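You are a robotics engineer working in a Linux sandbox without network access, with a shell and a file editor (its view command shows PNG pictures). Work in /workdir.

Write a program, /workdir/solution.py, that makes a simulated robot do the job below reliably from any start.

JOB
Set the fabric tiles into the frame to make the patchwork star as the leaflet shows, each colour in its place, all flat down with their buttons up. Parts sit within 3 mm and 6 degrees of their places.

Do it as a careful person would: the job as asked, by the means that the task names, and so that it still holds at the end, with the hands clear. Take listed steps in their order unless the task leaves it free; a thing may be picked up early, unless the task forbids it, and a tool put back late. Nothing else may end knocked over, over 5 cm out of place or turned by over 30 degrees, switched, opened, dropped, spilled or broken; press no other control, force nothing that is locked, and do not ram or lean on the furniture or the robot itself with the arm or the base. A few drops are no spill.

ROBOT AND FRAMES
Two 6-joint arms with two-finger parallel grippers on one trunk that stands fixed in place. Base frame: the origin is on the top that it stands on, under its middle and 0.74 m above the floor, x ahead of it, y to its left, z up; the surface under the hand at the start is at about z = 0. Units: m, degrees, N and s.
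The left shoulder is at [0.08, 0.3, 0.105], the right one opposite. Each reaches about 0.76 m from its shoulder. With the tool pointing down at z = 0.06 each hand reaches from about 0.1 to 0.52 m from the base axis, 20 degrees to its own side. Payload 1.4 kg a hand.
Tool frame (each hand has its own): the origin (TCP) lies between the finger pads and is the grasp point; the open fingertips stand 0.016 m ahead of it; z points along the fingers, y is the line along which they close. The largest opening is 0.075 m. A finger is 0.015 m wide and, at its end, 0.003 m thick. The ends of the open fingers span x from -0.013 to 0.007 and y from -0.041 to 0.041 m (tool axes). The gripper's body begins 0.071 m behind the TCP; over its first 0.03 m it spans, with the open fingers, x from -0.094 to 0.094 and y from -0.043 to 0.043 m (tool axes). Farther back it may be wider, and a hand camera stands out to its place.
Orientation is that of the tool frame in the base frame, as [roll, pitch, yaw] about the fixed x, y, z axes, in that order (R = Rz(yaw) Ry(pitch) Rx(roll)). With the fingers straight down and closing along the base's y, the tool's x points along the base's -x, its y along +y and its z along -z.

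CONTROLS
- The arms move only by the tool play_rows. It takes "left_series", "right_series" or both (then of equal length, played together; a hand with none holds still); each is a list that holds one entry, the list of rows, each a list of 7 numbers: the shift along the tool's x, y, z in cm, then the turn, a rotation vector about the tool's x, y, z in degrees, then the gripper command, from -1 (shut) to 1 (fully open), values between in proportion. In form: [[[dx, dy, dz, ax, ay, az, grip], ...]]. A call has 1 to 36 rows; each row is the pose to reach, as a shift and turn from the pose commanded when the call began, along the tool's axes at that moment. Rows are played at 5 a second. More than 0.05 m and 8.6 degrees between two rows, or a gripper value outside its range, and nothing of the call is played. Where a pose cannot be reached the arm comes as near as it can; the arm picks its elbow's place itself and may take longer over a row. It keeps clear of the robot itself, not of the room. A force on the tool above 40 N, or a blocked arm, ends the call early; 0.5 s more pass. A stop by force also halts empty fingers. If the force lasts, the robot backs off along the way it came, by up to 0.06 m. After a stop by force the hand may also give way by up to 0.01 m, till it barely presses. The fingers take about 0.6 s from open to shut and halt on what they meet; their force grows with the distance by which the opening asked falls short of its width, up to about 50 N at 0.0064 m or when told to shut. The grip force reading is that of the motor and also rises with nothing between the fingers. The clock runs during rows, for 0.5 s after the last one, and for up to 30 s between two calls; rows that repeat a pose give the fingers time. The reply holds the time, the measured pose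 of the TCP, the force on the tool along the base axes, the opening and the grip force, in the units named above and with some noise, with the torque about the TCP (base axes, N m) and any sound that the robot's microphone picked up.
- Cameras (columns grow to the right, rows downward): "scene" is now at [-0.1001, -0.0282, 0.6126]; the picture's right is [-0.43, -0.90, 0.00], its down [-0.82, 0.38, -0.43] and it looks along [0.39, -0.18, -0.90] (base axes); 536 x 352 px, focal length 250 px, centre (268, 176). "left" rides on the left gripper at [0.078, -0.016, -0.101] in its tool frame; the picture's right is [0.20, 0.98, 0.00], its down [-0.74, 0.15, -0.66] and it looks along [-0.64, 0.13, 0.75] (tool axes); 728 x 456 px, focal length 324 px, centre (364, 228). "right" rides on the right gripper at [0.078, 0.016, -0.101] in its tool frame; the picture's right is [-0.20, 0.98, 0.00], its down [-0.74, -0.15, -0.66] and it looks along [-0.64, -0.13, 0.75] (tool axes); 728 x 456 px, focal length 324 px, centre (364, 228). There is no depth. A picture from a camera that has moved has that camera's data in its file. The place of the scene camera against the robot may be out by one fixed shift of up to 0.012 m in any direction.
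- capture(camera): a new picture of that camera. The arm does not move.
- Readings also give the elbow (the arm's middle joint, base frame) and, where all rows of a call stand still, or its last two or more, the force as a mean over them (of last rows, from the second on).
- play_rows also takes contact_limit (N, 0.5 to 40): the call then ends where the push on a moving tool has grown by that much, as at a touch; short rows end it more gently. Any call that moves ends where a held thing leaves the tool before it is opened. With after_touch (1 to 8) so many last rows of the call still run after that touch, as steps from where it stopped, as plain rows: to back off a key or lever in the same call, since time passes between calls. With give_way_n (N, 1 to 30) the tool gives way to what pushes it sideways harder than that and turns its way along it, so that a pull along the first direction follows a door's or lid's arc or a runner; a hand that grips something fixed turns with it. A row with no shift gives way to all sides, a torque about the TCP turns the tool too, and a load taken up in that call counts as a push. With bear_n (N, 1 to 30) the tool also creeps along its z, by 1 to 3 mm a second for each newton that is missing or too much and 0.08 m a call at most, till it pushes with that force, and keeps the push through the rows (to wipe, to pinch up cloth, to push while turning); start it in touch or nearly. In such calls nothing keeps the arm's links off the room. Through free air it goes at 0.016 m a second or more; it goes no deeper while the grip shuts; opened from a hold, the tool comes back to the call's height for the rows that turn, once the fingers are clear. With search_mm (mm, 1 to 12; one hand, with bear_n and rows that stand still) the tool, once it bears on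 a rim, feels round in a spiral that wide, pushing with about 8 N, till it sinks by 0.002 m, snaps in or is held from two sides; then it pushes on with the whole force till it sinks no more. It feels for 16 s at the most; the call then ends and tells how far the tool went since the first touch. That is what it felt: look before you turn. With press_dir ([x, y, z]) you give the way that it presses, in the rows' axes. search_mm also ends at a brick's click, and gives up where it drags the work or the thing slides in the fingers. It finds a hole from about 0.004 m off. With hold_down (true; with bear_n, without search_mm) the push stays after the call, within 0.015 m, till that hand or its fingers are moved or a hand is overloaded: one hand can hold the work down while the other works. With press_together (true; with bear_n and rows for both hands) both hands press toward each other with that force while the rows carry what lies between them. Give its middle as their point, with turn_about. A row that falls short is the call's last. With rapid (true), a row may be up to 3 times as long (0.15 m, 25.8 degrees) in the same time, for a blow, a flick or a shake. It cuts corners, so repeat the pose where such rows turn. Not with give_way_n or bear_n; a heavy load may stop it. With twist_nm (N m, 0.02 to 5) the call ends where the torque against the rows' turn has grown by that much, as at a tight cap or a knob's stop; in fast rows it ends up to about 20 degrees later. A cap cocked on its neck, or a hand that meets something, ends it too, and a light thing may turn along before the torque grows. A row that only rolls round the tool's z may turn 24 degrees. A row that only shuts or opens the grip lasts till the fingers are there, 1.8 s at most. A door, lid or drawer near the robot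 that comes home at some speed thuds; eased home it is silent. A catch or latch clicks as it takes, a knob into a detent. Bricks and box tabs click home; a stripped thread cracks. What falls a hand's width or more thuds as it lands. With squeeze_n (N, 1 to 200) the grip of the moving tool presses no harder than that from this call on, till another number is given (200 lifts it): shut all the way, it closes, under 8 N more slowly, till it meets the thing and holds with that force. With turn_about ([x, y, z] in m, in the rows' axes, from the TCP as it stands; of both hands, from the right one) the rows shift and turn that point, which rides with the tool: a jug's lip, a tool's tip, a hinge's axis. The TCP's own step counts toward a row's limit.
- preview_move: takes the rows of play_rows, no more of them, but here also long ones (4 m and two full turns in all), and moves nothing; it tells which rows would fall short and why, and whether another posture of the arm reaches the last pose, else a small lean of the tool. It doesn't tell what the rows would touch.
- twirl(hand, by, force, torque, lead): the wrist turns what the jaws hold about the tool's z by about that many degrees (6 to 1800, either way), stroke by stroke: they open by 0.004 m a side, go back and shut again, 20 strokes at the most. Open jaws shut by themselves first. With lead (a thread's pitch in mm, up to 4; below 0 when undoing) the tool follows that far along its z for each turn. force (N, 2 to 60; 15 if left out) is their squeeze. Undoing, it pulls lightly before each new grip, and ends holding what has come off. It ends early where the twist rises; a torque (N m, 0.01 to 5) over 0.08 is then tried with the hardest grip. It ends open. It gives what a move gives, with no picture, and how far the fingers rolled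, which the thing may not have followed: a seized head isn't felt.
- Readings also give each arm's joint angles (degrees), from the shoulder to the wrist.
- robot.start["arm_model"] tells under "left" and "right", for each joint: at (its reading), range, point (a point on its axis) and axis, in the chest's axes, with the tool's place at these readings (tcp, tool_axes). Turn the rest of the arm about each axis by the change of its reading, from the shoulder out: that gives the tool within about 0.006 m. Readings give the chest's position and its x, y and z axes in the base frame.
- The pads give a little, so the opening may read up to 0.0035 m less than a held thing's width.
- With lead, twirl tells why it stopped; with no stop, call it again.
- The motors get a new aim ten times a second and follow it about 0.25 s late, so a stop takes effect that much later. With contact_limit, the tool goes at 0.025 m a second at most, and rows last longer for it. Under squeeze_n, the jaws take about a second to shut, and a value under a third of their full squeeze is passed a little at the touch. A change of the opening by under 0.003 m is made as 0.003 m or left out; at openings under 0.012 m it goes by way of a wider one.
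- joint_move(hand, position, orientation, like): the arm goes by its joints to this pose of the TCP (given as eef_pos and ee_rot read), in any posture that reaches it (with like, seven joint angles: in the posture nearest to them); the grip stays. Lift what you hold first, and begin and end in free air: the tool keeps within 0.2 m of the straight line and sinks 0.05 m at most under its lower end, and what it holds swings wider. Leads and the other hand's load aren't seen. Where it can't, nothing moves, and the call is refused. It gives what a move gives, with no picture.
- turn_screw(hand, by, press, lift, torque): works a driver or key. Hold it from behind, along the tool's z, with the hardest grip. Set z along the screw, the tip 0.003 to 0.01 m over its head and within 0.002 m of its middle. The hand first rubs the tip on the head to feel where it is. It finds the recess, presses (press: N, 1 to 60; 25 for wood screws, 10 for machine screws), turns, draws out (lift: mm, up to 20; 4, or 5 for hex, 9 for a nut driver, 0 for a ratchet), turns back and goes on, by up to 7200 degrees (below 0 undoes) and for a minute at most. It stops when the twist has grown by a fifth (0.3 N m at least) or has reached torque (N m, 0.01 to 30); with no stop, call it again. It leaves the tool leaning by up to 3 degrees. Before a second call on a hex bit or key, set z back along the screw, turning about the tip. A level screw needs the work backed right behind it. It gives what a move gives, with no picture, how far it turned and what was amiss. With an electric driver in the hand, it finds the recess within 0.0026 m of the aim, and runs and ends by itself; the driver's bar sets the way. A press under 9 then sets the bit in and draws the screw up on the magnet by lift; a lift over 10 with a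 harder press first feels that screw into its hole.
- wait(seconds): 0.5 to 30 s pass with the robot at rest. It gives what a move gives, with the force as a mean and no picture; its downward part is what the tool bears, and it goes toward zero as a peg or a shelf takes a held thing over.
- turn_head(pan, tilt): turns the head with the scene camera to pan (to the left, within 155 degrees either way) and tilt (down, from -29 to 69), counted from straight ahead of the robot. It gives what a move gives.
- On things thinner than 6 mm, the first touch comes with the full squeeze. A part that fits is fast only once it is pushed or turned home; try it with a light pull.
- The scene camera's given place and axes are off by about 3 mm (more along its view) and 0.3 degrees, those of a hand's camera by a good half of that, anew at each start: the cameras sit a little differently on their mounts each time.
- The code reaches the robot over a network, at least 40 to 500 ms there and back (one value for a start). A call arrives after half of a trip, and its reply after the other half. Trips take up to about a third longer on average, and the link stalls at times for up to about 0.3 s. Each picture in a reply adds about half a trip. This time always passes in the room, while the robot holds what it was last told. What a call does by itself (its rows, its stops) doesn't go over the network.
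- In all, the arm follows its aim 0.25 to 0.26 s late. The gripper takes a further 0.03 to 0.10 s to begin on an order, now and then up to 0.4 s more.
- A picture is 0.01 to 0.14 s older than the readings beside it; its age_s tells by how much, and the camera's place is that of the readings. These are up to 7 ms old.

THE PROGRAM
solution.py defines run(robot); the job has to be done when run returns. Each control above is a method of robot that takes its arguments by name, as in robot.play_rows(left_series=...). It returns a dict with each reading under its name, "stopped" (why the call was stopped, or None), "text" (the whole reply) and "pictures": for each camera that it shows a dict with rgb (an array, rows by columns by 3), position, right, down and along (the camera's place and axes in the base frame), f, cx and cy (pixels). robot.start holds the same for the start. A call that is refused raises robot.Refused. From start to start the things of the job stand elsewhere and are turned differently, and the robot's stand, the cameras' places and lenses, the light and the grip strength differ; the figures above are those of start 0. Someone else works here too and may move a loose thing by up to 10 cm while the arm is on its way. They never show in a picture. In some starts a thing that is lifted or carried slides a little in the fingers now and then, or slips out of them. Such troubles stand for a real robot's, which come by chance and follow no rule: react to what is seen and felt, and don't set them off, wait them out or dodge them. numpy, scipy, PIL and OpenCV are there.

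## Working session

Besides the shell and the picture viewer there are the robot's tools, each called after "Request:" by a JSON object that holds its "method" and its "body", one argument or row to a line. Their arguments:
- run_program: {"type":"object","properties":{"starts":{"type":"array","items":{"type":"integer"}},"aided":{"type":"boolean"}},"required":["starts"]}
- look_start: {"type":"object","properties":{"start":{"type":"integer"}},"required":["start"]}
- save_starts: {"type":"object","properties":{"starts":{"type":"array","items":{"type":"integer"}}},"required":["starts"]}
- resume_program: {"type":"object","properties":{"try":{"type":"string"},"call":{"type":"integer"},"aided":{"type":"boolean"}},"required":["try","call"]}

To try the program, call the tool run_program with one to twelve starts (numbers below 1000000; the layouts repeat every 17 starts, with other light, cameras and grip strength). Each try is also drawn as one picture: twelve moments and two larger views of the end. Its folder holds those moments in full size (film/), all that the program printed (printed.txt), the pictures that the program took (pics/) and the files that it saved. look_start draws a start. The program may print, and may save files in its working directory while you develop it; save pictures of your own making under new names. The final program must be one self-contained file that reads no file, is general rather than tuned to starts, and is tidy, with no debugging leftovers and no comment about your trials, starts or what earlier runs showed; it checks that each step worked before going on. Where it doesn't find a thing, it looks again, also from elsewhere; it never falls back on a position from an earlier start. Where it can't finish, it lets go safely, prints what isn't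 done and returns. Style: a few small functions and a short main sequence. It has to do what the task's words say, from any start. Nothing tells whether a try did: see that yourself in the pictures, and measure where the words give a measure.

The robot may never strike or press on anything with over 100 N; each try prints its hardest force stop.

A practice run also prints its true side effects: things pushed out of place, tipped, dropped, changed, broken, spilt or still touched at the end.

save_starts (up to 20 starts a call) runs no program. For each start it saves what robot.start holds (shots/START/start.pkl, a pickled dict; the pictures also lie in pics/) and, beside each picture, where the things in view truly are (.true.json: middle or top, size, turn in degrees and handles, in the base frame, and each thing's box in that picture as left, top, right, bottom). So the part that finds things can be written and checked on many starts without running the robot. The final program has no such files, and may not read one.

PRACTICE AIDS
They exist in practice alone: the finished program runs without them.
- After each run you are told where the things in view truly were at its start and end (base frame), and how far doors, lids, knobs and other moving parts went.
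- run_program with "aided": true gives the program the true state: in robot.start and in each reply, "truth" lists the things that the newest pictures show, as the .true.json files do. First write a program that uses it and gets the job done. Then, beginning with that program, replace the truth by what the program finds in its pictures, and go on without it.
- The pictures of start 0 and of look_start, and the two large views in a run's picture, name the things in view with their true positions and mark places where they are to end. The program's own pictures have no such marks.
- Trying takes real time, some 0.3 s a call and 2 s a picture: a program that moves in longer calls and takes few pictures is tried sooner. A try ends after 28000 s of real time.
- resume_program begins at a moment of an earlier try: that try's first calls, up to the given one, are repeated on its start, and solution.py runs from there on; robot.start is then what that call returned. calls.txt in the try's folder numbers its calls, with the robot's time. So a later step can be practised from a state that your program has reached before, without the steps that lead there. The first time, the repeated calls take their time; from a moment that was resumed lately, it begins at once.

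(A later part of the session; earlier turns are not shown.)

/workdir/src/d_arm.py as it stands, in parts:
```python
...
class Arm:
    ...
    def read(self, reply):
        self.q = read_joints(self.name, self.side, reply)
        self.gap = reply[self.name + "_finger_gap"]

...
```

```bash
cd /workdir && cat src/c_tile.py src/d_arm.py
```

```text
# ---------------------------------------------------------------- colours
# A hue is (log red/blue, log green^2/(red*blue)), evened out for brightness: shadows hardly change it.
# Each surface has the two ends of its range of hues, and how far it strays from that range.

HUES = {"red": (0.48, -0.22, 1.1, -0.8, 0.08), "teal": (-0.4, 0.5, -0.9, 1.0, 0.13),
        "yellow": (1.15, 0.62, 1.8, 1.1, 0.10), "cream": (0.26, 0.075, 0.32, 0.09, 0.04),
        "blue": (-0.18, -0.07, -0.62, -0.16, 0.065), "wood": (0.52, 0.14, 0.82, 0.14, 0.05),
        "board": (0.045, 0.004, 0.1, 0.014, 0.04), "floor": (0.33, -0.025, 0.44, -0.025, 0.035)}


def hue_of(rgb):
    red, green, blue = np.moveaxis(np.log(rgb + 3), -1, 0)
    red = np.where(rgb[..., 0] > 248, np.maximum(red, 1.6 * green - 0.6 * blue), red)
    return np.stack([red - blue, 2 * green - red - blue], -1) * (0.65 + np.maximum(rgb[..., 1:2], 80) / 430)


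def hue_miss(hue, name):
    """The way from a surface's range of hues to each hue."""
    a, b = np.reshape(np.float32(HUES[name][:4]), (2, 2))
    return hue - a - np.clip((hue - a) @ (b - a) / ((b - a) @ (b - a)), 0, 1)[..., None] * (b - a)


def colour_cast(view):
    """How far the hues of the boards, the table and the frame's floor lie from their usual ones."""
    pixels = np.mgrid[0:view.rgb.shape[1]:5, 0:view.rgb.shape[0]:5].T
    spots, rgb = view.on_plane(pixels, 0), view.rgb[::5, ::5]
    useful = (view.clear[::5, ::5] > 0) & (abs(spots[..., 0] - 0.26) < 0.26) & (rgb.min(-1) > 35) & (rgb.max(-1) < 245)
    misses = (hue_of(rgb[useful])[:, None] - [[0.07, 0.01], [0.58, 0.14], [0.37, -0.02]]).reshape(-1, 2)
    cast = np.zeros(2)
    for width in (0.1, 0.1, 0.07, 0.07, 0.05, 0.05):
        weights = np.exp(-0.5 * ((misses - cast) ** 2).sum(1) / width ** 2)
        cast = weights @ misses / (weights.sum() + 10)
    return cast.astype(np.float32)


def colour_maps(view):
    """For each surface, how likely each pixel shows it."""
    rgb = cv2.GaussianBlur(view.rgb, (0, 0), 0.8)
    hue, grain = hue_of(rgb) - colour_cast(view), 1.5 / (rgb.min(-1) + 3)
    odds = {name: (1 + (hue_miss(hue, name) ** 2).sum(-1) / (6 * (stray ** 2 + grain ** 2))) ** -4
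            for name, (*_, stray) in HUES.items()}
    total = sum(odds.values()) + 1e-4
    return {name: value / total for name, value in odds.items()}


# ---------------------------------------------------------------- tiles
# A tile's origin lies on its underside, under the button.

THICKNESS = 0.012
HEIGHT = 0.024
INRADIUS = 1 - 0.5 ** 0.5


class Prism:
    """A convex prism whose sides face the given ways (degrees), all at one distance from its axis."""

    def __init__(self, ways, distance, heights, roundings):
        sides = np.array([rot("z", way * DEG)[:, 0] for way in ways])
        before = np.roll(sides, 1, 0)
        ring = distance * (sides + before) / (1 + (sides * before).sum(1, keepdims=True))
        low, high = ring + heights[0] * UP, ring + heights[1] * UP
        self.corners = np.vstack([low, high])
        self.planes = np.c_[np.vstack([sides, UP, -UP]), [distance] * len(sides) + [heights[1], -heights[0]]]
        faces, edges = [high, low[::-1]], []
        for k, side in enumerate(before):
            faces.append(np.array([low[k - 1], low[k], high[k], high[k - 1]]))
            edges += [(low[k - 1], low[k], side, -UP, roundings[0]), (high[k - 1], high[k], UP, side, roundings[1]),
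                      (low[k] + 0.002 * UP, high[k] - 0.003 * UP, side, sides[k], 0)]
        self.edges = np.array([np.r_[point, one, other, rounding] for a, b, one, other, rounding in edges
                               for point in midpoints(a, b, 0.004)])
        self.patches = np.vstack([patches(face, 0.002 + distance / 9) for face in faces])

    def hides(self, points, eye):
        """Which points it hides from the eye, or nearly so."""
        ahead = points[:, None] + unit(eye - points)[:, None] * np.arange(0.003, 0.05, 0.0015)[:, None]
        return (ahead @ self.planes[:, :3].T < self.planes[:, 3] + 0.0012).all(2).any(1)


def midpoints(a, b, spacing):
    count = max(round(norm(b - a) / spacing), 1)
    return a + (b - a) * (np.arange(count)[:, None] + 0.5) / count


def patches(face, spacing):
    """Small patches that cover a face: their middles, and their normals times their areas."""
    middle, rows = face.mean(0), []
    for a, b in zip(face - middle, np.roll(face, -1, 0) - middle):
        count = int(norm(np.cross(a, b)) / 2 / spacing ** 2) + 2
        k = np.arange(count)[:, None] + 0.5
        points = middle + np.sqrt(k / count) * (a + (b - a) * (0.618 * k % 1))
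        rows += [np.r_[point, np.cross(a, b) / 2 / count] for point in points]
    return rows


BUTTON = Prism(np.arange(0, 360, 18), 0.007, (0.014, HEIGHT), (0.001, 0.0015))


class Shape(Prism):
    """The padded body of a tile, 2 mm smaller all round than its cell."""

    def __init__(self, ways, cells):
        super().__init__(ways, cells * CELL - 0.002, (0, THICKNESS), (0.002, 0.003))
        self.turns = pose(rot("z", np.array(ways if len(ways) == 4 else [0]) * DEG))
        self.hull = np.vstack([self.corners, BUTTON.corners[20::4]])
        self.radius = norm(self.corners[:, :2], axis=1).max()
        self.middle = self.corners.mean(0)
        self.tipped = np.array([rot("y", angle * DEG) @ rot("z", -way * DEG) for way in ways for angle in (88, 112, 155)])
        self.edges = self.edges[norm(self.edges[:, :2], axis=1) < self.radius - 0.004]


SQUARE, TRIANGLE = (0, 90, 180, 270), (45, 180, 270)
SHAPES = {"red": Shape(SQUARE, 1), "teal": Shape(TRIANGLE, INRADIUS), "yellow": Shape(TRIANGLE, INRADIUS),
          "cream": Shape(TRIANGLE, INRADIUS * 2 ** 0.5), "blue": Shape(SQUARE, 0.5)}


def star_pattern():
    """Each colour's places in the frame, in the order of the leaflet's steps."""
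    near, far = 1 - INRADIUS, 1 + INRADIUS
    first = {"red": (0, 0, 0), "teal": (far, near, -90), "yellow": (far, -near, 0),
             "cream": (1 + 2 * INRADIUS, 0, -45), "blue": (1.5, 1.5, 0)}
    return {colour: [quarter @ pose(rot("z", turn * DEG), (x * CELL, y * CELL, FRAME_FLOOR))
                     for quarter in SHAPES["red"].turns[:4 if x else 1]]
            for colour, (x, y, turn) in first.items()}


PLACES = star_pattern()


# ---------------------------------------------------------------- seeing a tile

def visible_edges(view, T, prism, other):
    """Points on a prism's edges, their outward normals in the picture, whether each is a crease
    rather than part of the outline, and how far upward the face inside of it looks."""
    corner, one, two, rounding = np.split(prism.edges, [3, 6, 9], 1)
    eye, up = apply(inv(T), view.camera[:3, 3]), T[2, :3]
    sight = unit(eye - corner)
    facing = np.array([(one * sight).sum(1), (two * sight).sum(1)])
    crease = (facing.min(0) > 0.25) & (abs((one - two) @ up) > 0.5) & (rounding[:, 0] > 0)
    outline = (facing.min(0) < 0) & (facing.max(0) >= 0)
    first = np.where(crease, one @ up > two @ up, facing[0] > facing[1])[:, None]
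    inner, outer = np.where(first, one, two), np.where(first, two, one)
    along = unit(np.cross(inner, outer))
    bulge = unit(np.where(crease[:, None], 0.25 * inner + outer, np.cross(along, sight)))
    points = corner + rounding * (bulge - one - two)
    pixels = view.project(apply(T, points))
    step = unit(view.project(apply(T, points + 1e-3 * along)) - pixels)
    seen = (crease | outline) & (abs((along * sight).sum(1)) < 0.85) & ~other.hides(points, eye)
    seen &= sample(view.clear, pixels[None])[0] > 0.99
    return points[seen], np.c_[-step[:, 1], step[:, 0]][seen], crease[seen], (inner @ up)[seen]


def colour_step(strips, by_shade):
    """For strips of colours that run outward, how far each sample is like the inside."""
    inside, outside = strips[:, 1:5].mean(1), strips[:, -5:-1].mean(1)
    step, shade = inside - outside, unit(inside + outside)
    step = np.where(by_shade[:, None], shade, step - 0.85 * shade * (step * shade).sum(1, keepdims=True))
    return (strips * unit(step)[:, None]).sum(2)


def tile_edges(view, colour, T, reach):
    parts = visible_edges(view, T, SHAPES[colour], BUTTON), visible_edges(view, T, BUTTON, SHAPES[colour])
    points, normals, crease, upward = map(np.concatenate, zip(*parts))
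    if not len(points):
        return points, normals, normals, crease
    pixels, on_button = view.project(apply(T, points)), np.arange(len(points)) >= len(parts[0][0])
    offsets = np.arange(-reach - 1.5, reach + 1.6, 0.5)
    at = pixels[:, None] + normals[:, None] * offsets[:, None]
    aside = normals[:, None, ::-1] * [1, -1] * np.where(on_button, 0.8, 1.6)[:, None, None]

    def strips(image):
        return np.mean([sample(image, at + k * aside) for k in range(-2, 3)], 0)

    inside = np.where(on_button[:, None], strips(view.colours["wood"]), strips(view.colours[colour]))
    if reach > 3:
        shift, strength = peaks(inside[:, :-6] - inside[:, 6:], offsets[3:-3])
        weights = (strength > 0.25) * np.where(upward > 0.4, 1, 0.15) * ~crease
    else:
        likeness = colour_step(strips(view.rgb), crease)
        shift, strength = peaks(likeness[:, :-4] - likeness[:, 4:], offsets[2:-2])
        weights = (strength > 3) * np.where(upward > 0.4, inside[:, :4].mean(1) > 0.3, 0.4) * np.where(crease, 0.3, 1)
    global _E; _E = crease, upward, on_button, shift, strength
    return points, normals, pixels + normals * shift[:, None], weights


def tile_evidence(view, colour):
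    """A function that tells, for many poses, how many pixels a tile there would explain."""
    own, other, odd = (cv2.GaussianBlur(image * view.clear, (0, 0), 1.5) for image in
                       (view.colours[colour], 1 - view.colours[colour], view.colours[colour] + (1 - view.colours["wood"]) / 2))
    middles, areas = np.split(SHAPES[colour].patches.astype(np.float32), 2, 1)
    middles = np.vstack([middles, np.float32([0, 0, 0.019])])
    ring = rot("z", np.arange(8) * np.pi / 4)[:, 0, :2] * 0.005

    def evidence(poses):
        local = (inv(view.camera) @ poses).astype(np.float32)
        points, normals = apply(local, middles), areas @ local[:, :3, :3].swapaxes(1, 2)
        scale = view.focal / np.maximum(points[..., 2:], 0.02)
        pixels = points[..., :2] * scale + view.centre.astype(np.float32)
        body, button = pixels[:, :-1], pixels[:, -1:]
        in_front = np.clip(1 - 3 * (unit(points[:, -1]) * local[:, :3, 2]).sum(1), 0, 1)
        hidden = in_front[:, None] * np.clip(2.5 - norm((body - button) / scale[:, -1:], axis=2) / 0.004, 0, 1)
        sizes = np.maximum(-np.einsum("npi,npi->np", points[:, :-1], normals), 0) * scale[:, :-1, 0] ** 3 / view.focal
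        lit = np.clip(poses[:, 2, :3] @ unit(areas).T, 0.4, 0.8)
        total = (sizes * (1 - hidden) * (sample(own, body) - lit * sample(other, body))).sum(1)
        amiss = sample(odd, button + ring * scale[:, -1:]).mean(1)
        return total - in_front * amiss * np.pi * (0.008 * scale[:, -1, 0]) ** 2

    return evidence


def spread_of(across, height, lean, turn):
    return np.diag([across, across, height, lean * DEG, lean * DEG, turn * DEG]) ** 2


class Tile:
    """A tile fitted to a view near a prior pose: its pose, how uncertain that is, and how well it fits."""

    def __init__(self, view, colour, prior, spread):
        evidence, loose = tile_evidence(view, colour), inv(inv(spread) + inv(spread_of(0.004, 0.0005, 3, 6)))

        def score(twists, step):
            return evidence(prior @ from_twist(twists)) - 8 * (twists @ inv(loose) * twists).sum(1)

        start = prior @ from_twist(search(score, np.zeros((1, 6)), loose, 7))
        self.pose, information, fits = fit_edges(
            view, lambda T, reach: tile_edges(view, colour, T, reach), start, prior, spread, (8, 5, 3, 3))
        self.colour, self.shape, self.spread = colour, SHAPES[colour], inv(0.3 * information + inv(spread))
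        face = self.shape.patches[:, 5].clip(0).sum() * view.scale(self.pose[:3, 3]) ** 2
        self.share, self.cover = fits.mean(), evidence(self.pose[None])[0] / face
        self.support = (fits.sum() - 0.5 * (~fits).sum()) * max(self.cover, 0)

    def refit(self, view):
        return Tile(view, self.colour, self.pose, self.spread + spread_of(0.0012, 0.0008, 0.5, 0.5))


FLAT = np.eye(3)[None]
SLOPING = rot("y", 22 * DEG) @ rot("z", np.arange(8) * 45 * DEG)


def find_tile(views, colour, point, ground, rests):
    """The tile near a point that best explains the views, if it rests in about one of the given ways."""
    shape, found = SHAPES[colour], []
    turns = (rot("z", np.arange(0, 360, 12) * DEG)[:, None] @ rests).reshape(-1, 3, 3)
    places = point - turns @ shape.middle
    places[:, 2] = ground - (turns[:, 2] @ shape.hull.T).min(1)
    poses, evidences = pose(turns, places), [tile_evidence(view, colour) for view in views]
    for step in (0.009, 0.005, 0.003, 0.0015):
        trials = shifted(poses[:, None], step * np.mgrid[-1:2, -1:2, 0:1].reshape(3, -1).T)
        scores = sum(evidence(trials.reshape(-1, 4, 4)) for evidence in evidences).reshape(len(poses), -1)
        poses = trials[np.arange(len(poses)), scores.argmax(1)][np.argsort(-scores.max(1))[:15 + len(poses) // 2]]
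    while len(poses) and len(found) < 2 + len(rests):
        tiles = [Tile(views[0], colour, poses[0], spread_of(0.005, 0.005, 3 if rests is FLAT else 9, 9))]
        for view in views[1:]:
            tiles.append(tiles[-1].refit(view))
        tiles[-1].support, tiles[-1].share = np.mean([(tile.support, tile.share) for tile in tiles], 0)
        found.append(tiles[-1])
        alike = np.einsum("nij,kij->nk", poses[:, :3, :3], (poses[0] @ shape.turns)[:, :3, :3]).max(1)
        poses = poses[alike < 1 + 2 * np.cos(25 * DEG)]
    return max(found, key=lambda tile: tile.support)


# ---------------------------------------------------------------- seeing the table

GRID_STEP = 0.003
GRID = np.moveaxis(np.mgrid[0.04:0.62:GRID_STEP, -0.8:0.8:GRID_STEP, 0.017:0.018], 0, -1)[:, :, 0]


def from_above(view, *names):
    """How likely each point of the table's grid is seen to show one of these surfaces."""
    return sample(sum(view.colours[name] for name in names) * view.clear, view.project(GRID))


def tile_spots(view, colour):
    """The places where a tile of this colour seems to lie, each with how much it does so."""
    size, seen = SHAPES[colour].planes[0, 3] / GRID_STEP, from_above(view, colour)
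    blobs = cv2.GaussianBlur(seen, (0, 0), 0.6 * size) - cv2.GaussianBlur(seen, (0, 0), 2.5 * size)
    tops = (blobs > 0.25) & (blobs == cv2.dilate(blobs, np.ones((2 * int(size) + 3,) * 2)))
    return list(zip(blobs[tops], GRID[tops]))


def spot_frame(view):
    """The frame's x, y and turn, from its wooden rim round the dark floor; None if it isn't in view."""
    inside, wood = from_above(view, "floor", *SHAPES), from_above(view, "wood")
    square = np.moveaxis(np.mgrid[-50:51, -50:51], 0, -1) * GRID_STEP
    found = []
    for yaw in np.arange(-45, 45, 2) * DEG:
        reach = abs(square @ rot("z", yaw)[:2, :2]).max(-1)
        bands = (reach > 0.07) & (reach < 0.09), (reach > 0.092) & (reach < FRAME_HALF)
        match = np.prod([cv2.filter2D(image, -1, band / band.sum()) for image, band in zip((inside, wood), bands)], 0)
        found.append((match.max(), *GRID.reshape(-1, 3)[match.argmax(), :2], yaw))
    global _M; _M = max(found)[0]
    return max(found)[1:] if max(found)[0] > 0.3 else None


# ---------------------------------------------------------------- moving an arm

FULL_OPENING = 0.075
PINCH = np.array([0.001, 0.0, 0.012])


class Trouble(Exception):
    """A step didn't work."""


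def friction(q):
    """How far each joint trails its aim."""
    return np.array([0.38, 0.6 + 1.05 * np.sin(max(q[1], -0.2)), 0.7, 0.48, 0.5, 0.5]) * DEG


class Arm:
    """One arm: q holds its joints' readings, aim the joint angles that were last commanded."""

    def __init__(self, robot, name, calibration):
        self.robot, self.name, self.calibration = robot, name, calibration
        self.side = 1 if name == "left" else -1
        self.opening = FULL_OPENING
        self.read(robot.start)
        self.mount = inv(forward(self.side, self.q)) @ camera_pose(robot.start["pictures"][name])
        self.aim = self.q
        self.read(robot.joint_move(hand=name, position=robot.start[name + "_eef_pos"],
                                   orientation=robot.start[name + "_ee_rot"]))

    def read(self, reply):
        self.q = read_joints(self.name, self.side, reply)
        self.gap = reply[self.name + "_finger_gap"]

    @property
    def tool(self):
        return self.calibration.tool(self)

    def joints_for(self, T):
        """What the joints read when the tool truly has this pose."""
        q = inverse(self.side, T)
        return q - self.calibration.joint_errors(self.side, q - self.calibration.joint_errors(self.side, q))

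    def play(self, aims, **options):
        """Runs through a list of aims, in as many rows and calls as that takes."""
        steps = []
        for before, aim in zip([self.aim] + aims, aims):
            change = twist(inv(forward(self.side, before)) @ forward(self.side, aim))
            count = int(max(norm(change[:3]) / 0.046, norm(change[3:]) / (8 * DEG))) + 1
            steps += list(np.linspace(before, aim, count + 1)[1:])
        for first in range(0, len(steps), 36):
            part, origin = steps[first:first + 36], inv(forward(self.side, self.aim))
            rows = [np.r_[twist(origin @ forward(self.side, aim)) * np.repeat([100, 1 / DEG], 3),
                          2 * self.opening / FULL_OPENING - 1].tolist() for aim in part]
            reply = self.robot.play_rows(**{self.name + "_series": [rows]}, **options)
            self.read(reply)
            self.aim = part[-1]
            if reply["stopped"]:
                self.aim = self.q
                raise Trouble(reply["stopped"])

    def follow(self, path, rest=2, **options):
        """Moves through tool poses, with each joint's aim ahead of it by its friction."""
        aims, aim, at = [], self.aim, self.joints_for(self.tool)
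        for q in map(self.joints_for, path):
            moving = abs(q - at) > 0.12 * DEG
            aim = np.where(moving, q + np.sign(q - at) * (friction(q) + Calibration.BACKLASH), aim)
            at = np.where(moving, q, at)
            aims.append(aim)
        self.play(aims + [aim] * rest, **options)

    def slide(self, T, step=0.01, **options):
        """Moves straight to a nearby pose."""
        start = self.tool
        change = twist(inv(start) @ T)
        count = int((norm(change[:3]) + 0.1 * norm(change[3:])) / step) + 1
        self.follow([start @ from_twist(change * (k + 1) / count) for k in range(count)], **options)

    def settle(self, T, within, tries=8):
        """Nudges the wrist's joints until the fingertips stand over their place in the pose."""
        goal = T @ pose(p=PINCH)
        for _ in range(tries):
            now, J = jacobian(lambda q: forward(self.side, q) @ pose(p=PINCH), inverse(self.side, self.tool), np.eye(6))
            miss = np.r_[goal[:3, 3] - now[:3, 3], twist(goal @ inv(now))[3:]]
            debug("settle", np.r_[miss[:3] * 1000, miss[3:] / DEG], (self.aim - self.q) / DEG)
            if norm(miss[3:5]) > 1.5 * DEG or abs(miss[2]) > 0.003:
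                self.slide(T)
            elif norm(miss[:2]) > within or abs(miss[5]) > within / 0.06:
                effect = np.vstack([now[:2, :3] @ J[:3, 3:], now[2, :3] @ J[3:, 3:]])
                self.nudge(np.r_[0, 0, 0, np.linalg.solve(effect, miss[[0, 1, 5]])],
                           0.6 * within / np.array([1, 1, 1, 0.25, 0.18, 0.06]))
            else:
                return

    def nudge(self, change, least):
        way = np.sign(change)
        lead = np.maximum(way * (self.aim - self.q), 0.85 * friction(self.q) + 2 * Calibration.BACKLASH)
        lead = np.where(way * (self.aim - self.q) > 0.2 * DEG, way * (self.aim - self.q), lead)
        self.play([np.where(abs(change) > least, self.q + change + way * lead, self.aim)] * 2)

    def grip(self, opening, **options):
        self.opening = opening
        self.play([self.aim] * 2, **options)

    def look(self):
        picture = self.robot.capture(camera=self.name)["pictures"][self.name]
        return View(picture, self.calibration.camera(self), gripper_solids(self.tool, self.gap))
```

```bash
cd /workdir && cat dev/base.py dev/spy.py dev/e4.py; ls runs
```

```text
import glob,pickle,time,sys
for _f in sorted(glob.glob('/workdir/src/*.py')): exec(compile(open(_f).read(),_f,'exec'))
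np.set_printoptions(precision=2,suppress=True,linewidth=170)
class A0: pass
def fake(l,mount=None):
    a=A0();a.name=l['arm'];a.side=1 if a.name=='left' else -1
    r=l['r'] if 'r' in l else l['rs'][2]
    a.q=read_joints(a.name,a.side,r);a.aim=inverse(a.side,l['cmd']);a.gap=r[a.name+'_finger_gap']
    a.mount=mount if mount is not None else inv(forward(a.side,a.q))@camera_pose(l['pic'])
    return a
def mm(T): v=twist(T);return np.r_[v[:3]*1000,v[3:]/DEG]
def dots(im,uv,col,k=1,r=1):
    for u in np.reshape(uv,(-1,2)):
        if abs(u).max()<3000: cv2.circle(im,tuple(np.int32(((u+.5)*k-.5)*16)),int(16*r),col,-1,cv2.LINE_AA,4)
def sheet(ims,n,fn='v/a.png'):
    ims=list(ims)
    while len(ims)%n: ims.append(np.zeros_like(ims[0]))
    cv2.imwrite(fn,np.vstack([np.hstack(ims[i:i+n]) for i in range(0,len(ims),n)]))
def truepose(t):
    h=t['size'][0]/2;n=t['name'];off=0
    if 'triangle' in n: off=-h+((.046 if 'small' in n else .06505)*INRADIUS-.002)
    return pose(rot('z',t['yaw']*DEG),t['centre'])@pose(p=(off,off,-.012))
def kview(k):
    if 'clear' not in k: return View(k['pic'],k['cam'],gripper_solids(k['tool'],k['gap']) if k['arm'] else ())
    v=View(k['pic'],k['cam']);v.clear=np.unpackbits(k['clear']).reshape(v.clear.shape).astype(np.float32);return v
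def overlay(v,col,T,half=70,size=390,F=None,txt='',gamma=.75):
    c=v.project(apply(T,SHAPES[col].middle));z=size/(2*half)
    M=np.array([[z,0,(half-c[0])*z],[0,z,(half-c[1])*z]])
    im=cv2.warpAffine((255*(v.rgb[...,::-1]/255)**gamma).astype(np.uint8),M,(size,size),flags=cv2.INTER_CUBIC)
    d=lambda P,col:dots(im,v.project(P)*z+M[:,2],col,1,.9)
    for a,b in ((SHAPES[col],BUTTON),(BUTTON,SHAPES[col])):
        P,n,cr,up=visible_edges(v,T,a,b);d(apply(T,P[~cr]),(255,255,255));d(apply(T,P[cr]),(255,0,255))
    if F is not None: d(apply(F,FRAME_POINTS),(0,255,0))
    cv2.putText(im,txt,(3,14),0,.45,(0,255,255),1);return im
import os
if os.path.exists('/workdir/v/a.png'): os.remove('/workdir/v/a.png')
import pickle as _pickle
np.set_printoptions(precision=2,suppress=True,linewidth=200)
_LOG=open('debug.txt','w');_KEEP=[];_ST=dict(n=0,clock=0,truth=None)
def debug(*a): print('[%d %.0f]'%(_ST['n'],_ST['clock']),*a,file=_LOG,flush=True)
def mm(T): v=twist(T);return np.r_[v[:3]*1000,v[3:]/DEG]
def keep(tag,view,**kw):
    _KEEP.append(dict(tag=tag,n=_ST['n'],pic=dict(rgb=view.rgb.astype(np.uint8),f=view.focal,cx=view.centre[0]+.5,cy=view.centre[1]+.5),cam=view.camera.copy(),clear=np.packbits(view.clear>0),truth=_ST['truth'],**kw))
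class Spy:
    def __init__(s,r): s.r=r;s.start=r.start;s.Refused=r.Refused;_ST['truth']=r.start.get('truth')
    def __getattr__(s,k):
        def f(**kw):
            try: o=getattr(s.r,k)(**kw)
            except s.Refused as e: debug('REFUSED',k,e);raise
            _ST['n']+=1;_ST['clock']=o.get('clock',_ST['clock']);_ST['last']=o
            if 'truth' in o: _ST['truth']=o['truth']
            x=[l for l in o['text'].split('\n') if not l.startswith(('clock','left_','right_','chest','head pan','taken')) and 'joints allow' not in l]
            if x or o.get('stopped'): debug('TEXT',k,x)
            return o
        return f
_run=run
def run(robot):
    try: _run(Spy(robot))
    finally: _pickle.dump(_KEEP,open('keep.pkl','wb'))
def grasp_pose(turn,lean):
    return pose(rot('z',turn)@rot('y',lean)@FINGERS_DOWN,(0,0,.0185))@pose(p=-PINCH)
def truepose(t):
    h=t['size'][0]/2;n=t['name'];off=0
    if 'triangle' in n: off=-h+((.046 if 'small' in n else .06505)*INRADIUS-.002)
    return pose(rot('z',t['yaw']*DEG),t['centre'])@pose(p=(off,off,-.012))
def travel(a,T):
    T0=a.tool;q0,q1=inverse(a.side,T0),inverse(a.side,T);n=int(abs(q1-q0).max()/(5*DEG))+2;P=[]
    for s in np.linspace(0,1,n+1)[1:]:
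        X=forward(a.side,q0+(q1-q0)*s);X[2,3]=max(X[2,3],min(T0[2,3],T[2,3]));P.append(X)
    a.follow(P)
def fit(v,col,T0,sp,coarse=.006):
    maps=colour_maps(v);sh=SHAPES[col];body=(2*maps[col]-1)*v.clear;but=(2*maps['wood']-1-body)*v.clear
    def score(x,b):
        R=Rotation.from_euler('z',x[:,2:]).as_matrix()@T0[:3,:3];P=T0[:3,3]+x*[1,1,0]
        return coverage(v,body,sh.patches,R,P)+.5*coverage(v,but,BUTTON_PATCHES,R,P)
    x=search(score,np.diag([coarse,coarse,.05])**2,[1]*4,300) if coarse else np.zeros(3)
    T1=pose(rot('z',x[2])@T0[:3,:3],T0[:3,3]+x*[1,1,0])
    T,info,share=fit_edges(v,lambda T,r:tile_edges(v,maps,col,T,r),T1,T1,np.diag(sp)**2,(8,6,4,4,3,2))
    debug('fit',col,mm(inv(T0)@T),round(share,2));return T
def run(robot):
    cal=Calibration();tr=robot.start['truth'];fr=[t for t in tr if 'frame' in t['name']][0]
    cal.guess_frame(*fr['centre'][:2],fr['yaw']*DEG)
    arms=[Arm(robot,n,cal) for n in ('left','right')]
    for a in arms:
        a.park=forward(a.side,np.array([10*a.side,-5,25,-20,0,0])*DEG);travel(a,a.park)
    free={c:list(p) for c,p in PLACES.items()}
    for a in arms:
        c=cal.frame()[:3,3];d=c-arm_foot(a.side);az=np.arctan2(d[1],d[0])
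        for roll,back in ((0,.1),(-80,.1),(0,.0),(80,.1)):
            R=rot('z',az+roll*DEG)@FINGERS_DOWN;T=pose(R,c+R[:,0]*back+[0,0,.08])
            if in_range(a.joints_for(T)):
                travel(a,T);v=a.look();e=inv(v.camera)@cal.frame();s=cal.update(a,v);debug('cal',None if s is None else mm(inv(e)@s))
        for t in tr:
            if 'tile' not in t['name'] or t['tilt'] or t['centre'][1]*a.side<0 or not .2<t['centre'][0]<.49: continue
            T0=truepose(t)
            def plan(T0,col):
                best=None
                for k,S in enumerate(free[col]):
                    for U in SHAPES[col].turns:
                        for turn in np.arange(0,360,15):
                            G=grasp_pose(turn*DEG,0);Q=[a.joints_for(shifted(X@G,h*UP)) for X in (T0,cal.frame()@S@U) for h in (0,.04)]
                            if all(map(in_range,Q)):
                                cost=Q[0][5]**2+Q[2][5]**2+Q[2][1]
                                if best is None or cost<best[0]: best=cost,k,S@U,G
                return best
            col={'large sq':'red','small sq':'blue','large tr':'cream'}.get(t['name'][:8],'teal')
            p=plan(T0,col)
            if p is None: debug('no plan',t);continue
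            a.opening=.075;travel(a,shifted(T0@p[3],.04*UP));v=a.look()
            if col=='teal':
                m=colour_maps(v);u=v.project(T0[:3,3]).astype(int);sl=np.s_[max(0,u[1]-45):u[1]+45,u[0]-45:u[0]+45];col=max(('teal','yellow'),key=lambda c:m[c][sl].sum())
                p=plan(T0,col)
                if p is None: continue
                if col=='yellow': travel(a,shifted(T0@p[3],.04*UP));v=a.look()
            debug('=====',a.name,col,t['centre'])
            _,k,S,G=p;free[col].pop(k)
            T=fit(v,col,T0,[.01,.01,.002,.01,.01,.2]);keep('look',v,col=col,T=T,tool=a.tool)
            a.opening=.03;a.slide(shifted(T@G,.014*UP));a.settle(shifted(T@G,.014*UP),.001);a.slide(T@G,.005)
            debug('at grasp',mm(inv(T)@a.tool@inv(G)),_ST['last'][a.name+'_wrist_force'])
            a.grip(0,squeeze_n=20);debug('gap',a.gap,_ST['last'][a.name+'_grip_force'],_ST['last'][a.name+'_wrist_force'])
            v=a.look();T=fit(v,col,T,[.003,.003,.0005,.02,.02,.1],0);H=inv(a.tool)@T;keep('shut',v,col=col,T=T,tool=a.tool)
            a.slide(shifted(a.tool,.04*UP));v=a.look();T=fit(v,col,a.tool@H,[.003,.003,.0005,.03,.03,.1],0);H=inv(a.tool)@T;keep('lift',v,col=col,T=T,tool=a.tool)
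            debug('in hand',mm(G@H),a.gap)
            goal=lambda h:shifted(cal.frame()@S,h*UP)@inv(H)
            travel(a,goal(.042));a.slide(goal(.026))
            v=a.look();T=fit(v,col,a.tool@H,[.003,.003,.0005,.03,.03,.1],0);keep('over',v,col=col,T=T,tool=a.tool,F=cal.frame(),S=S)
            C=inv(v.camera)@a.tool@H
            v.hide(apply(T,SHAPES[col].body),4);e=inv(v.camera)@cal.frame();s=cal.update(a,v);debug('cal',None if s is None else mm(inv(e)@s))
            H=inv(a.tool)@cal.camera(a)@C
            a.slide(goal(.016),.005);a.settle(goal(.016),.0005)
            v=a.look();keep('entry',v,col=col,T=a.tool@H,tool=a.tool,F=cal.frame(),S=S)
            for h in (.009,.003):
                a.slide(shifted(a.tool,(goal(h)[2,3]-a.tool[2,3])*UP),.003);debug('down',mm(inv(cal.frame()@S)@a.tool@H),_ST['last'][a.name+'_wrist_force'])
            v=a.look();keep('in',v,col=col,T=a.tool@H,tool=a.tool,F=cal.frame(),S=S)
            a.grip(.026);a.slide(shifted(a.tool,.038*UP));a.grip(.075)
            v=a.look();keep('after',v,col=col,tool=a.tool,F=cal.frame(),S=S)
            fit(v,col,cal.frame()@S,[.003,.003,.003,.05,.05,.1],0)
            F=[x for x in _ST['truth'] if 'frame' in x['name']][0];Ft=pose(rot('z',F['yaw']*DEG),[*F['centre'][:2],0])
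            x=min([x for x in _ST['truth'] if x['name']==t['name']],key=lambda x:np.linalg.norm(x['centre']-(Ft@S)[:3,3]))
            debug('TRUE',mm(inv(Ft@S)@truepose(x)),x['tilt'],F['centre'],F['yaw'])
        travel(a,a.park)
002_start1
003_start4
004_start10
004_start22
004_start4
004_start9
005_start4
006_start4
007_start4
008_start14
008_start21
008_start29
008_start3
008_start7
008_start8
009_start4
010_start4
011_start38
011_start4
```

View /workdir/start0/pics/000_scene.png

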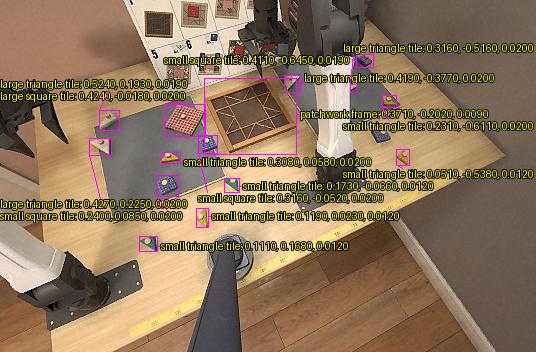

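```bash
cd /workdir && ls pics runs/009_start4 runs/009_start4/film runs/011_start4 shots/0 shots/0/pics && cat dev/e6.py && head -c 2500 runs/009_start4/debug.txt && cat shots/0/pics/*scene.true.json | head -c 1800
```

```text
pics:

runs/009_start4:
calls.txt
debug.txt
film
film.png
keep.pkl
pics
printed.txt
solution.py

runs/009_start4/film:
00_0s.png
01_28s.png
02_49s.png
03_73s.png
04_100s.png
05_128s.png
06_161s.png
07_204s.png
08_255s.png
09_316s.png
10_391s.png
11_482s.png

runs/011_start4:
calls.txt
debug.txt
film
film.png
keep.pkl
pics
printed.txt
solution.py

shots/0:
pics
start.pkl

shots/0/pics:
000_left.json
000_left.png
000_left.true.json
000_right.json
000_right.png
000_right.true.json
000_scene.json
000_scene.png
000_scene.true.json
def run(robot):
    import pickle
    cal=Calibration();arms=[Arm(robot,n,cal) for n in ('left','right')];log=[];rng=np.random.default_rng(1)
    for a,q0 in ((arms[0],[-10,42,-22,-20,0,0]),(arms[1],[10,8,25,-33,0,60])):
        q0=np.array(q0)*DEG;a.play([q0]);f=friction(q0)
        for mode in ('d12','d24','s24','ramp','vert','vertfast'):
            for k in range(7):
                q=q0+rng.normal(0,.25,6)*DEG
                a.play([q+f*rng.choice([-2,2],6)]*2) if mode[0] in 'ds' else None
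                if mode[0]=='d': n=int(mode[1:]);A=[q+f*2.5*(1-i/n)*(-1)**i for i in range(n+1)]
                elif mode=='s24': A=[q+f*2.2*(1-i/24)*(-1)**(i//2) for i in range(25)]
                elif mode=='ramp': A=[q-f-1.2*DEG]*2+[q+f-s*DEG for s in (1.2,.9,.6,.3,0,0)]
                else:
                    T=forward(a.side,q);hs=(.02,.02,.016,.012,.008,.004,0,0) if mode=='vert' else (.02,.02,.01,0,0)
                    A=[inverse(a.side,shifted(T,h*UP))+np.array([1,0,0,0,1,1])*h*100*DEG for h in hs]
                a.play(A);q1=a.q;a.play([a.aim]*2)
                log.append((a.side,mode,q,q1,a.q))
    pickle.dump(log,open('log.pkl','wb'))
[6 12] cal [ 4.46 -9.69 -4.35 -2.61 -1.57 -1.2 ]
[8 17] cal [-3.22  0.06 -0.58  0.02  0.15  0.1 ]
[10 22] cal [ 0.26  0.87  1.2   0.07 -0.17 -0.22]
[12 28] cal [-2.24  0.41  0.44 -0.2   0.05  0.14]
[14 32] ===== left red [0.415, 0.198, 0.02]
[14 32] fit red [12.26  6.27  1.36 -0.17  0.21  0.06] 0.4
[15 35] settle [ 1.56  0.19  2.98  0.09 -0.66 -0.27] [-0.44 -1.53  0.52 -0.51 -0.35  0.3 ]
[16 36] settle [ 0.2   0.66  3.19  0.19 -0.36 -0.26] [-0.43 -1.53  0.53 -0.54 -0.34  0.29]
[17 37] settle [ 0.72 -0.01  1.53 -0.04 -0.47 -0.15] [-0.41 -1.49 -0.57  0.25  0.59 -0.62]
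[18 39] at grasp [ 0.31  0.75 -0.1  -0.1  -0.27 -0.16] [-0.4, 1.0, 1.7]
[19 41] gap 0.0127 16.3 [1.1, 0.3, 3.4]
[20 41] fit red [-0.43 -3.57 -0.28  1.98  0.64 -0.27] 0.51
[22 44] fit red [-0.29  0.05 -0.25  0.19 -0.1   0.06] 0.51
[22 44] in hand [-1.03 -3.13 -0.25  2.5   0.8   0.13] 0.0127
[25 49] fit red [-0.81  0.38  0.14 -1.74 -0.51  0.32] 0.53
[25 49] cal [ 0.   -0.09 -0.02  0.06 -0.21 -0.02]
[26 51] settle [ 1.28 -2.02  1.13 -0.65 -0.45  0.13] [ 0.38 -1.44  0.79 -1.06  0.48  0.63]
[27 52] settle [ 1.04 -1.81  1.17 -0.58 -0.4   0.13] [ 0.37 -1.43  0.78 -1.53  0.49  0.64]
[28 53] settle [ 0.78 -1.48  1.24 -0.51 -0.33  0.13] [ 0.37 -1.43  0.77 -1.91  0.47  0.63]
[29 54] settle [ 0.36 -1.25  1.18 -0.33 -0.17  0.12] [ 0.35 -1.26  0.56 -1.99  0.46  0.64]
[30 55] settle [-0.07 -0.74  1.49 -0.25 -0.04  0.13] [ 0.37 -1.28  0.53 -2.08 -0.6   0.63]
[31 56] settle [-1.71  2.53  2.17  0.64  0.15  0.04] [ 0.29 -1.29  0.55 -1.39 -0.33  0.62]
[32 58] settle [-0.72  1.87  1.81  0.61  0.04 -0.26] [ 0.28 -1.13  0.37  1.01 -0.26  0.33]
[33 59] settle [ 2.27 -1.73  1.24 -0.23 -0.65 -0.25] [ 0.3  -1.16  0.38  0.37  0.57  0.33]
[36 62] down [ 1.59  1.42 12.35  0.26  0.08  0.27] [1.1, -1.0, 5.0]
[37 64] down [ 1.61  0.65 10.65 -0.04  0.15  0.26] [3.9, -4.6, 10.2]
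[42 69] fit red [-0.4  -0.72  5.25 -9.45  2.27  0.79] 0.45
[42 69] TRUE [-9.96  0.87  7.    0.    0.   -1.  ] 5 [0.319, 0.005, 0.009] -85.0
[44 73] ===== left teal [0.317, 0.394, 0.02]
[44 73] fit teal [-4.38 -1.24 -2.15 -0.18 -0.06 -0.2 ] 0.99
[45 75] settle [ 0.08  0.03 -0.08  0.02 -0.06 -0.16] [ 0.36  0.74  0.77 -0.57 -0.47 -0.64]
[46 77] at grasp [ 2.16 -2.64  1.99 -0.47 -0.81  0.01] [0.5, -0.5, 3.9]
[47 80] gap 0.013 16.5 [-0.4, -0.6, 5.2]
[48 80] fit teal [ 0.82  0.44  0.14 -0.29 -0.05 -3.  ] 0.92
[50 83] fit teal [ 0.14  0.6  -0.18  1.06 -0.22 -0.05] 0.88
[50 83] in hand [ 1.1   3.87 -3.22  1.26 -0.02 -3.13] 0.013
[53 89] fit teal [-0.71  0.22  0.{"time_s": 0.0, "things": [{"name": "patchwork frame", "centre": [0.371, -0.202, 0.009], "size": [0.21, 0.21, 0.018], "yaw": 90.0, "tilt": 0, "foot_top_z": [0.0, 0.018], "box": [204, 78, 296, 154]}, {"name": "large square tile", "centre": [0.424, -0.018, 0.02], "size": [0.088, 0.088, 0.024], "yaw": -43.0, "tilt": 0, "foot_top_z": [0.008, 0.032], "box": [164, 104, 205, 136]}, {"name": "large triangle tile", "centre": [0.524, 0.193, 0.019], "size": [0.055, 0.055, 0.024], "yaw": 20.0, "tilt": 13, "foot_top_z": [-0.001, 0.038], "box": [99, 110, 119, 130]}, {"name": "small triangle tile", "centre": [0.111, 0.168, 0.012], "size": [0.036, 0.036, 0.024], "yaw": 82.0, "tilt": 0, "foot_top_z": [0.0, 0.024], "box": [139, 236, 157, 251]}, {"name": "small triangle tile", "centre": [0.308, 0.058, 0.02], "size": [0.036, 0.036, 0.024], "yaw": 121.0, "tilt": 0, "foot_top_z": [0.008, 0.032], "box": [161, 152, 180, 163]}, {"name": "small square tile", "centre": [0.316, -0.052, 0.02], "size": [0.042, 0.042, 0.024], "yaw": -91.0, "tilt": 0, "foot_top_z": [0.008, 0.032], "box": [198, 135, 217, 153]}, {"name": "large triangle tile", "centre": [0.427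, 0.225, 0.02], "size": [0.055, 0.055, 0.024], "yaw": 80.0, "tilt": 0, "foot_top_z": [0.008, 0.032], "box": [89, 138, 111, 155]}, {"name": "small triangle tile", "centre": [0.173, -0.066, 0.012], "size": [0.036, 0.036, 0.024], "yaw": 73.0, "tilt": 0, "foot_top_z": [0.0, 0.024], "box": [224, 178, 239, 192]}, {"name": "small triangle tile", "centre": [0.119, 0.023, 0.012], "size": [0.036, 0.036, 0.024], "yaw": -150.0, "tilt": 0, "foot_top_z": [0.0, 0.024], "box": [196, 208, 208, 227]}, {"name": "small square tile", "centre": [0.24, 0.085, 0.02], "size": [0.042, 0.042, 0.024], "yaw": -85.0, "tilt": 0, "foot_top_z": [0.008, 0.032], "box": [156, 175, 17
```

```bash
cd /workdir && grep -h TEXT runs/010_start4/debug.txt runs/009_start4/debug.txt | cut -c1-420 | sort | uniq | head -12; cat /tmp/e.py; cat dev/e3.py | head -40
```

```text
[37 105] TEXT play_rows ['left hand out of reach, approached as far as the arm can: row 2 (row 2: joint 4 at its end (1 is at the shoulder); short by 0.005 m and 3.0 degrees)']
[39 109] TEXT play_rows ['left hand out of reach, approached as far as the arm can: row 13 (row 13: joint 4 at its end (1 is at the shoulder); short by 0.003 m and 5.0 degrees)']
[41 112] TEXT play_rows ['left hand out of reach, approached as far as the arm can: row 8 (row 8: joint 4, 6 at its end (1 is at the shoulder); short by 0.007 m and 9.0 degrees)']
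[45 119] TEXT play_rows ['left hand out of reach, approached as far as the arm can: row 1 (row 1: joint 4, 6 at its end (1 is at the shoulder); short by 0.008 m and 7.0 degrees)']
[47 125] TEXT play_rows ['left hand out of reach, approached as far as the arm can: row 7 (row 7: joint 6 at its end (1 is at the shoulder); short by 0.007 m and 3.0 degrees)']
[50 133] TEXT play_rows ['left hand out of reach, approached as far as the arm can: row 6 (row 6: joint 4 at its end (1 is at the shoulder); short by 0.029 m and 5.0 degrees)']
[51 134] TEXT play_rows ['left hand out of reach, approached as far as the arm can: row 3 (row 3: joint 4, 6 at its end (1 is at the shoulder); short by 0.016 m and 6.0 degrees)']
[53 137] TEXT play_rows ['left hand out of reach, approached as far as the arm can: row 1 (row 1: joint 4, 6 at its end (1 is at the shoulder); short by 0.008 m and 4.0 degrees)']
[58 163] TEXT play_rows ['left hand out of reach, approached as far as the arm can: row 6 (row 6: joint 4 at its end (1 is at the shoulder); short by 0.007 m and 0.0 degrees)']
[61 174] TEXT play_rows ['left hand out of reach, approached as far as the arm can: row 3 (row 3: joint 6 at its end (1 is at the shoulder); short by 0.006 m and 3.0 degrees)']
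[63 175] TEXT play_rows ['left hand out of reach, approached as far as the arm can: row 1 (row 1: joint 6 at its end (1 is at the shoulder); short by 0.007 m and 7.0 degrees)']
[65 176] TEXT play_rows ['left hand out of reach, approached as far as the arm can: row 1 (row 1: joint 6 at its end (1 is at the shoulder); short by 0.007 m and 7.0 degrees)']
exec(open('/workdir/dev/base.py').read())
S=pickle.load(open('dev/S.pkl','rb'));ims=[];t0=time.time();R=[]
for i,d in enumerate(S):
    v=kview(d);col=d['col'];t=d['target'];sp=tile_spots(v,col)
    sp=[s for s in sp if norm((s[1]-t['centre'])[:2])<.05]
    if not sp: continue
    sc,p=max(sp,key=lambda s:s[0]);F=[find_tile([v],col,p,.005,FLAT)]
    if F[0].share<.75 or tilt(F[0].pose)>5*DEG: F.append(find_tile([v],col,p,.003,SLOPING))
    if max(f.share for f in F)<.7: F.append(find_tile([v],col,p,.003,SHAPES[col].tipped))
    T=max(zip(F,(1,.9,.8)),key=lambda f:f[0].support*f[1])[0]
    sym=90 if col in('red','blue') else 360;ey=(np.arctan2(T.pose[1,0],T.pose[0,0])/DEG-t['yaw']+sym/2)%sym-sym/2;et=tilt(T.pose)/DEG-t['tilt']
    R.append((T.cover,T.share,abs(ey),abs(et),(T.pose[2,3]-truepose(t)[2,3])*1000))
    bad=abs(ey)>5 or abs(et)>7 or T.share<.62
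    if bad or t['tilt']>30:
        print(i,col,'yaw %.0f tilt %.0f true %d'%(ey,tilt(T.pose)/DEG,t['tilt']),['%.0f %.2f %.2f'%(f.support,f.share,f.cover) for f in F]);ims.append(overlay(v,col,T.pose,140 if col=='red' else 70,310,txt='%d %.2f'%(i,T.share)))
print((time.time()-t0)/len(S));print(np.percentile(R,[0,5,50,95,100],0).T)
sheet(ims[:15],5)
import pickle
HAND=np.array([[.085,0,-.11,.04],[-.06,.03,-.09,.035],[-.06,-.03,-.09,.035],[-.044,0,-.17,.05]])
def ok(side,T,y0):
    P=HAND[:,:3]@T[:3,:3].T+T[:3,3];r=HAND[:,3]
    return ik(side,T) is not None and np.all(P[:,1]-r>y0-.56) and np.all(P[:,0]+r<.535+.3*P[:,2]) and np.all(np.hypot(P[:,0]-.06,P[:,1]-.3*side)>r+.07) and np.all(np.hypot(P[:,0]+.02,P[:,1])>r+.05) and np.all(P[:,2]-r>.05)
def run(robot):
    rng=np.random.default_rng(int(robot.start['pictures']['scene']['f']*10))
    things={}
    def note(r):
        for t in r['truth']: things[(t['name'],round(t['centre'][0],2),round(t['centre'][1],2))]=t
    note(robot.start)
    fr=[t for t in things.values() if 'frame' in t['name']][0]
    c=np.array(fr['centre']);y0=c[1]
    log=[]
    arms=[Arm(robot,n) for n in ('left','right')]
    def snap(a,kind,t=None):
        r=robot.capture(camera=a.name if a else 'scene');note(r)
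        log.append(dict(kind=kind,arm=a and a.name,cmd=a and a.cmd,r=a and a.r,pic=list(r['pictures'].values())[0],truth=r['truth'],target=t,frame=fr))
    for a in arms:
        a.park=fk(a.side,np.radians([15*a.side,-15,35,-20,0,0]))
        a.grip=-.2
        a.move(a.park)
    snap(None,'scene')
    for dy in (.3,-.3):
        robot.turn_head(pan=float(np.degrees(np.arctan2(y0+dy,.4))),tilt=55);snap(None,'scene')
    robot.turn_head(pan=float(np.degrees(np.arctan2(y0,.4))),tilt=55)
    def up(a):
        for z in (.11,.1,.09,.08,.07):
            T=a.cmd.copy();T[2,3]=z
            if z>a.cmd[2,3] and ik(a.side,T) is not None: a.move(T);return
    for a in arms:
        base=np.array([.06,.3*a.side])
        def view(P,dist,spread):
            d=P[:2]-base;az=np.arctan2(d[1],d[0])
            for k in range(3000):
                s=k/3000
                R=rot('z',az)@rot('y',-rng.normal(.3*s,.03+.4*s))@rot('z',rng.uniform(-1,1)*(spread+s*1.5))@DOWN
                Ts=[pose(R,P-R@[.003-off,0,.016+x]) for x,off in dist]
                if all(ok(a.side,T,y0) for T in Ts): return Ts
        for n in range(5):
```

```bash
cd /workdir && cat > /tmp/a.py <<'E'
exec(open('dev/base.py').read())
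import json
P=[]
for s in range(17):
    th={}
    for f in glob.glob(f'shots/{s}/pics/*.true.json'):
        for t in json.load(open(f))['things']: th[tuple(t['centre'])]=t
    fr=[t for t in th.values() if 'frame' in t['name']][0]
    ts=[t for t in th.values() if 'tile' in t['name']]
    st=pickle.load(open(f'shots/{s}/start.pkl','rb'))
    c=np.array([t['centre'] for t in ts])
    print(s,len(ts),fr['centre'],fr['yaw'],'x',c[:,0].min(),c[:,0].max(),'dy',(c[:,1]-fr['centre'][1]).min().round(3),(c[:,1]-fr['centre'][1]).max().round(3),st['head pan, tilt'],st['left_eef_pos'],st['right_eef_pos'],[t['tilt'] for t in ts if t['tilt']])
E
python3 /tmp/a.py
```

```text
0 15 [0.371, -0.202, 0.009] 90.0 x 0.051 0.524 dy -0.443 0.427 [-25.2, 64.7] [0.3974, 0.294, 0.1141] [0.3979, -0.2944, 0.1217] [13, 14]
1 15 [0.339, 0.15, 0.009] -89.0 x 0.042 0.508 dy -0.419 0.454 [11.9, 64.7] [0.1864, 0.63, 0.1099] [0.3977, -0.2947, 0.1219] [11]
2 15 [0.296, -0.204, 0.009] -93.0 x 0.085 0.499 dy -0.393 0.42 [-23.2, 63.1] [0.396, 0.2948, 0.1186] [0.3979, -0.295, 0.1209] []
3 15 [0.323, 0.1, 0.009] 82.0 x 0.091 0.515 dy -0.439 0.416 [1.1, 63.1] [0.2117, 0.6211, 0.1087] [0.3977, -0.2951, 0.1216] [23, 19, 16]
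4 15 [0.319, 0.005, 0.009] -85.0 x 0.143 0.499 dy -0.439 0.409 [0.6, 58.7] [0.3977, 0.2942, 0.1145] [0.3974, -0.2949, 0.122] [13]
5 15 [0.363, 0.001, 0.009] -3.0 x 0.067 0.541 dy -0.446 0.393 [4.2, 66.3] [0.3984, 0.2944, 0.1135] [0.3975, -0.294, 0.1209] [15, 14]
6 15 [0.286, -0.219, 0.009] -89.0 x 0.093 0.521 dy -0.445 0.416 [-21.5, 62.4] [0.3966, 0.2952, 0.1145] [0.1862, -0.6295, 0.1177] [16, 10]
7 15 [0.369, 0.084, 0.009] 4.0 x 0.14 0.514 dy -0.454 0.46 [15.1, 54.7] [0.3977, 0.2947, 0.1046] [0.3977, -0.295, 0.1221] [18, 15, 15, 22, 13]
8 15 [0.327, -0.225, 0.009] -87.0 x 0.135 0.474 dy -0.369 0.417 [-19.0, 58.2] [0.398, 0.2953, 0.1116] [0.1858, -0.6287, 0.1175] [109, 14]
9 15 [0.261, -0.201, 0.009] -100.0 x 0.116 0.524 dy -0.398 0.436 [-19.1, 63.4] [0.3975, 0.294, 0.1049] [0.3981, -0.2948, 0.1214] [11, 14, 23]
10 15 [0.27, 0.104, 0.009] 91.0 x 0.16 0.506 dy -0.404 0.401 [13.6, 64.3] [0.2029, 0.5192, 0.1136] [0.3975, -0.2943, 0.1216] [14, 25, 13]
11 15 [0.289, -0.203, 0.009] -95.0 x 0.112 0.523 dy -0.389 0.401 [-27.6, 61.7] [0.3978, 0.2942, 0.1137] [0.3979, -0.2955, 0.1214] [14, 16, 15]
12 15 [0.271, -0.219, 0.009] 87.0 x 0.11 0.484 dy -0.42 0.433 [-20.5, 50.4] [0.3971, 0.2944, 0.1144] [0.1862, -0.6297, 0.1171] [19, 14, 8]
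13 15 [0.355, -0.018, 0.009] -6.0 x 0.128 0.52 dy -0.365 0.427 [-0.8, 57.9] [0.397, 0.2948, 0.1137] [0.398, -0.2945, 0.1212] [16, 18, 14]
14 15 [0.329, -0.2, 0.009] -90.0 x 0.092 0.511 dy -0.396 0.407 [-18.7, 54.2] [0.398, 0.2942, 0.1138] [0.3977, -0.2942, 0.1213] [36, 14]
15 15 [0.322, -0.213, 0.009] -89.0 x 0.035 0.531 dy -0.384 0.412 [-15.3, 64.6] [0.3971, 0.2939, 0.114] [0.3986, -0.2942, 0.1212] [10, 14]
16 15 [0.343, 0.084, 0.009] -89.0 x 0.024 0.505 dy -0.356 0.437 [10.5, 62.2] [0.1867, 0.6304, 0.1085] [0.3972, -0.2944, 0.1219] []
```

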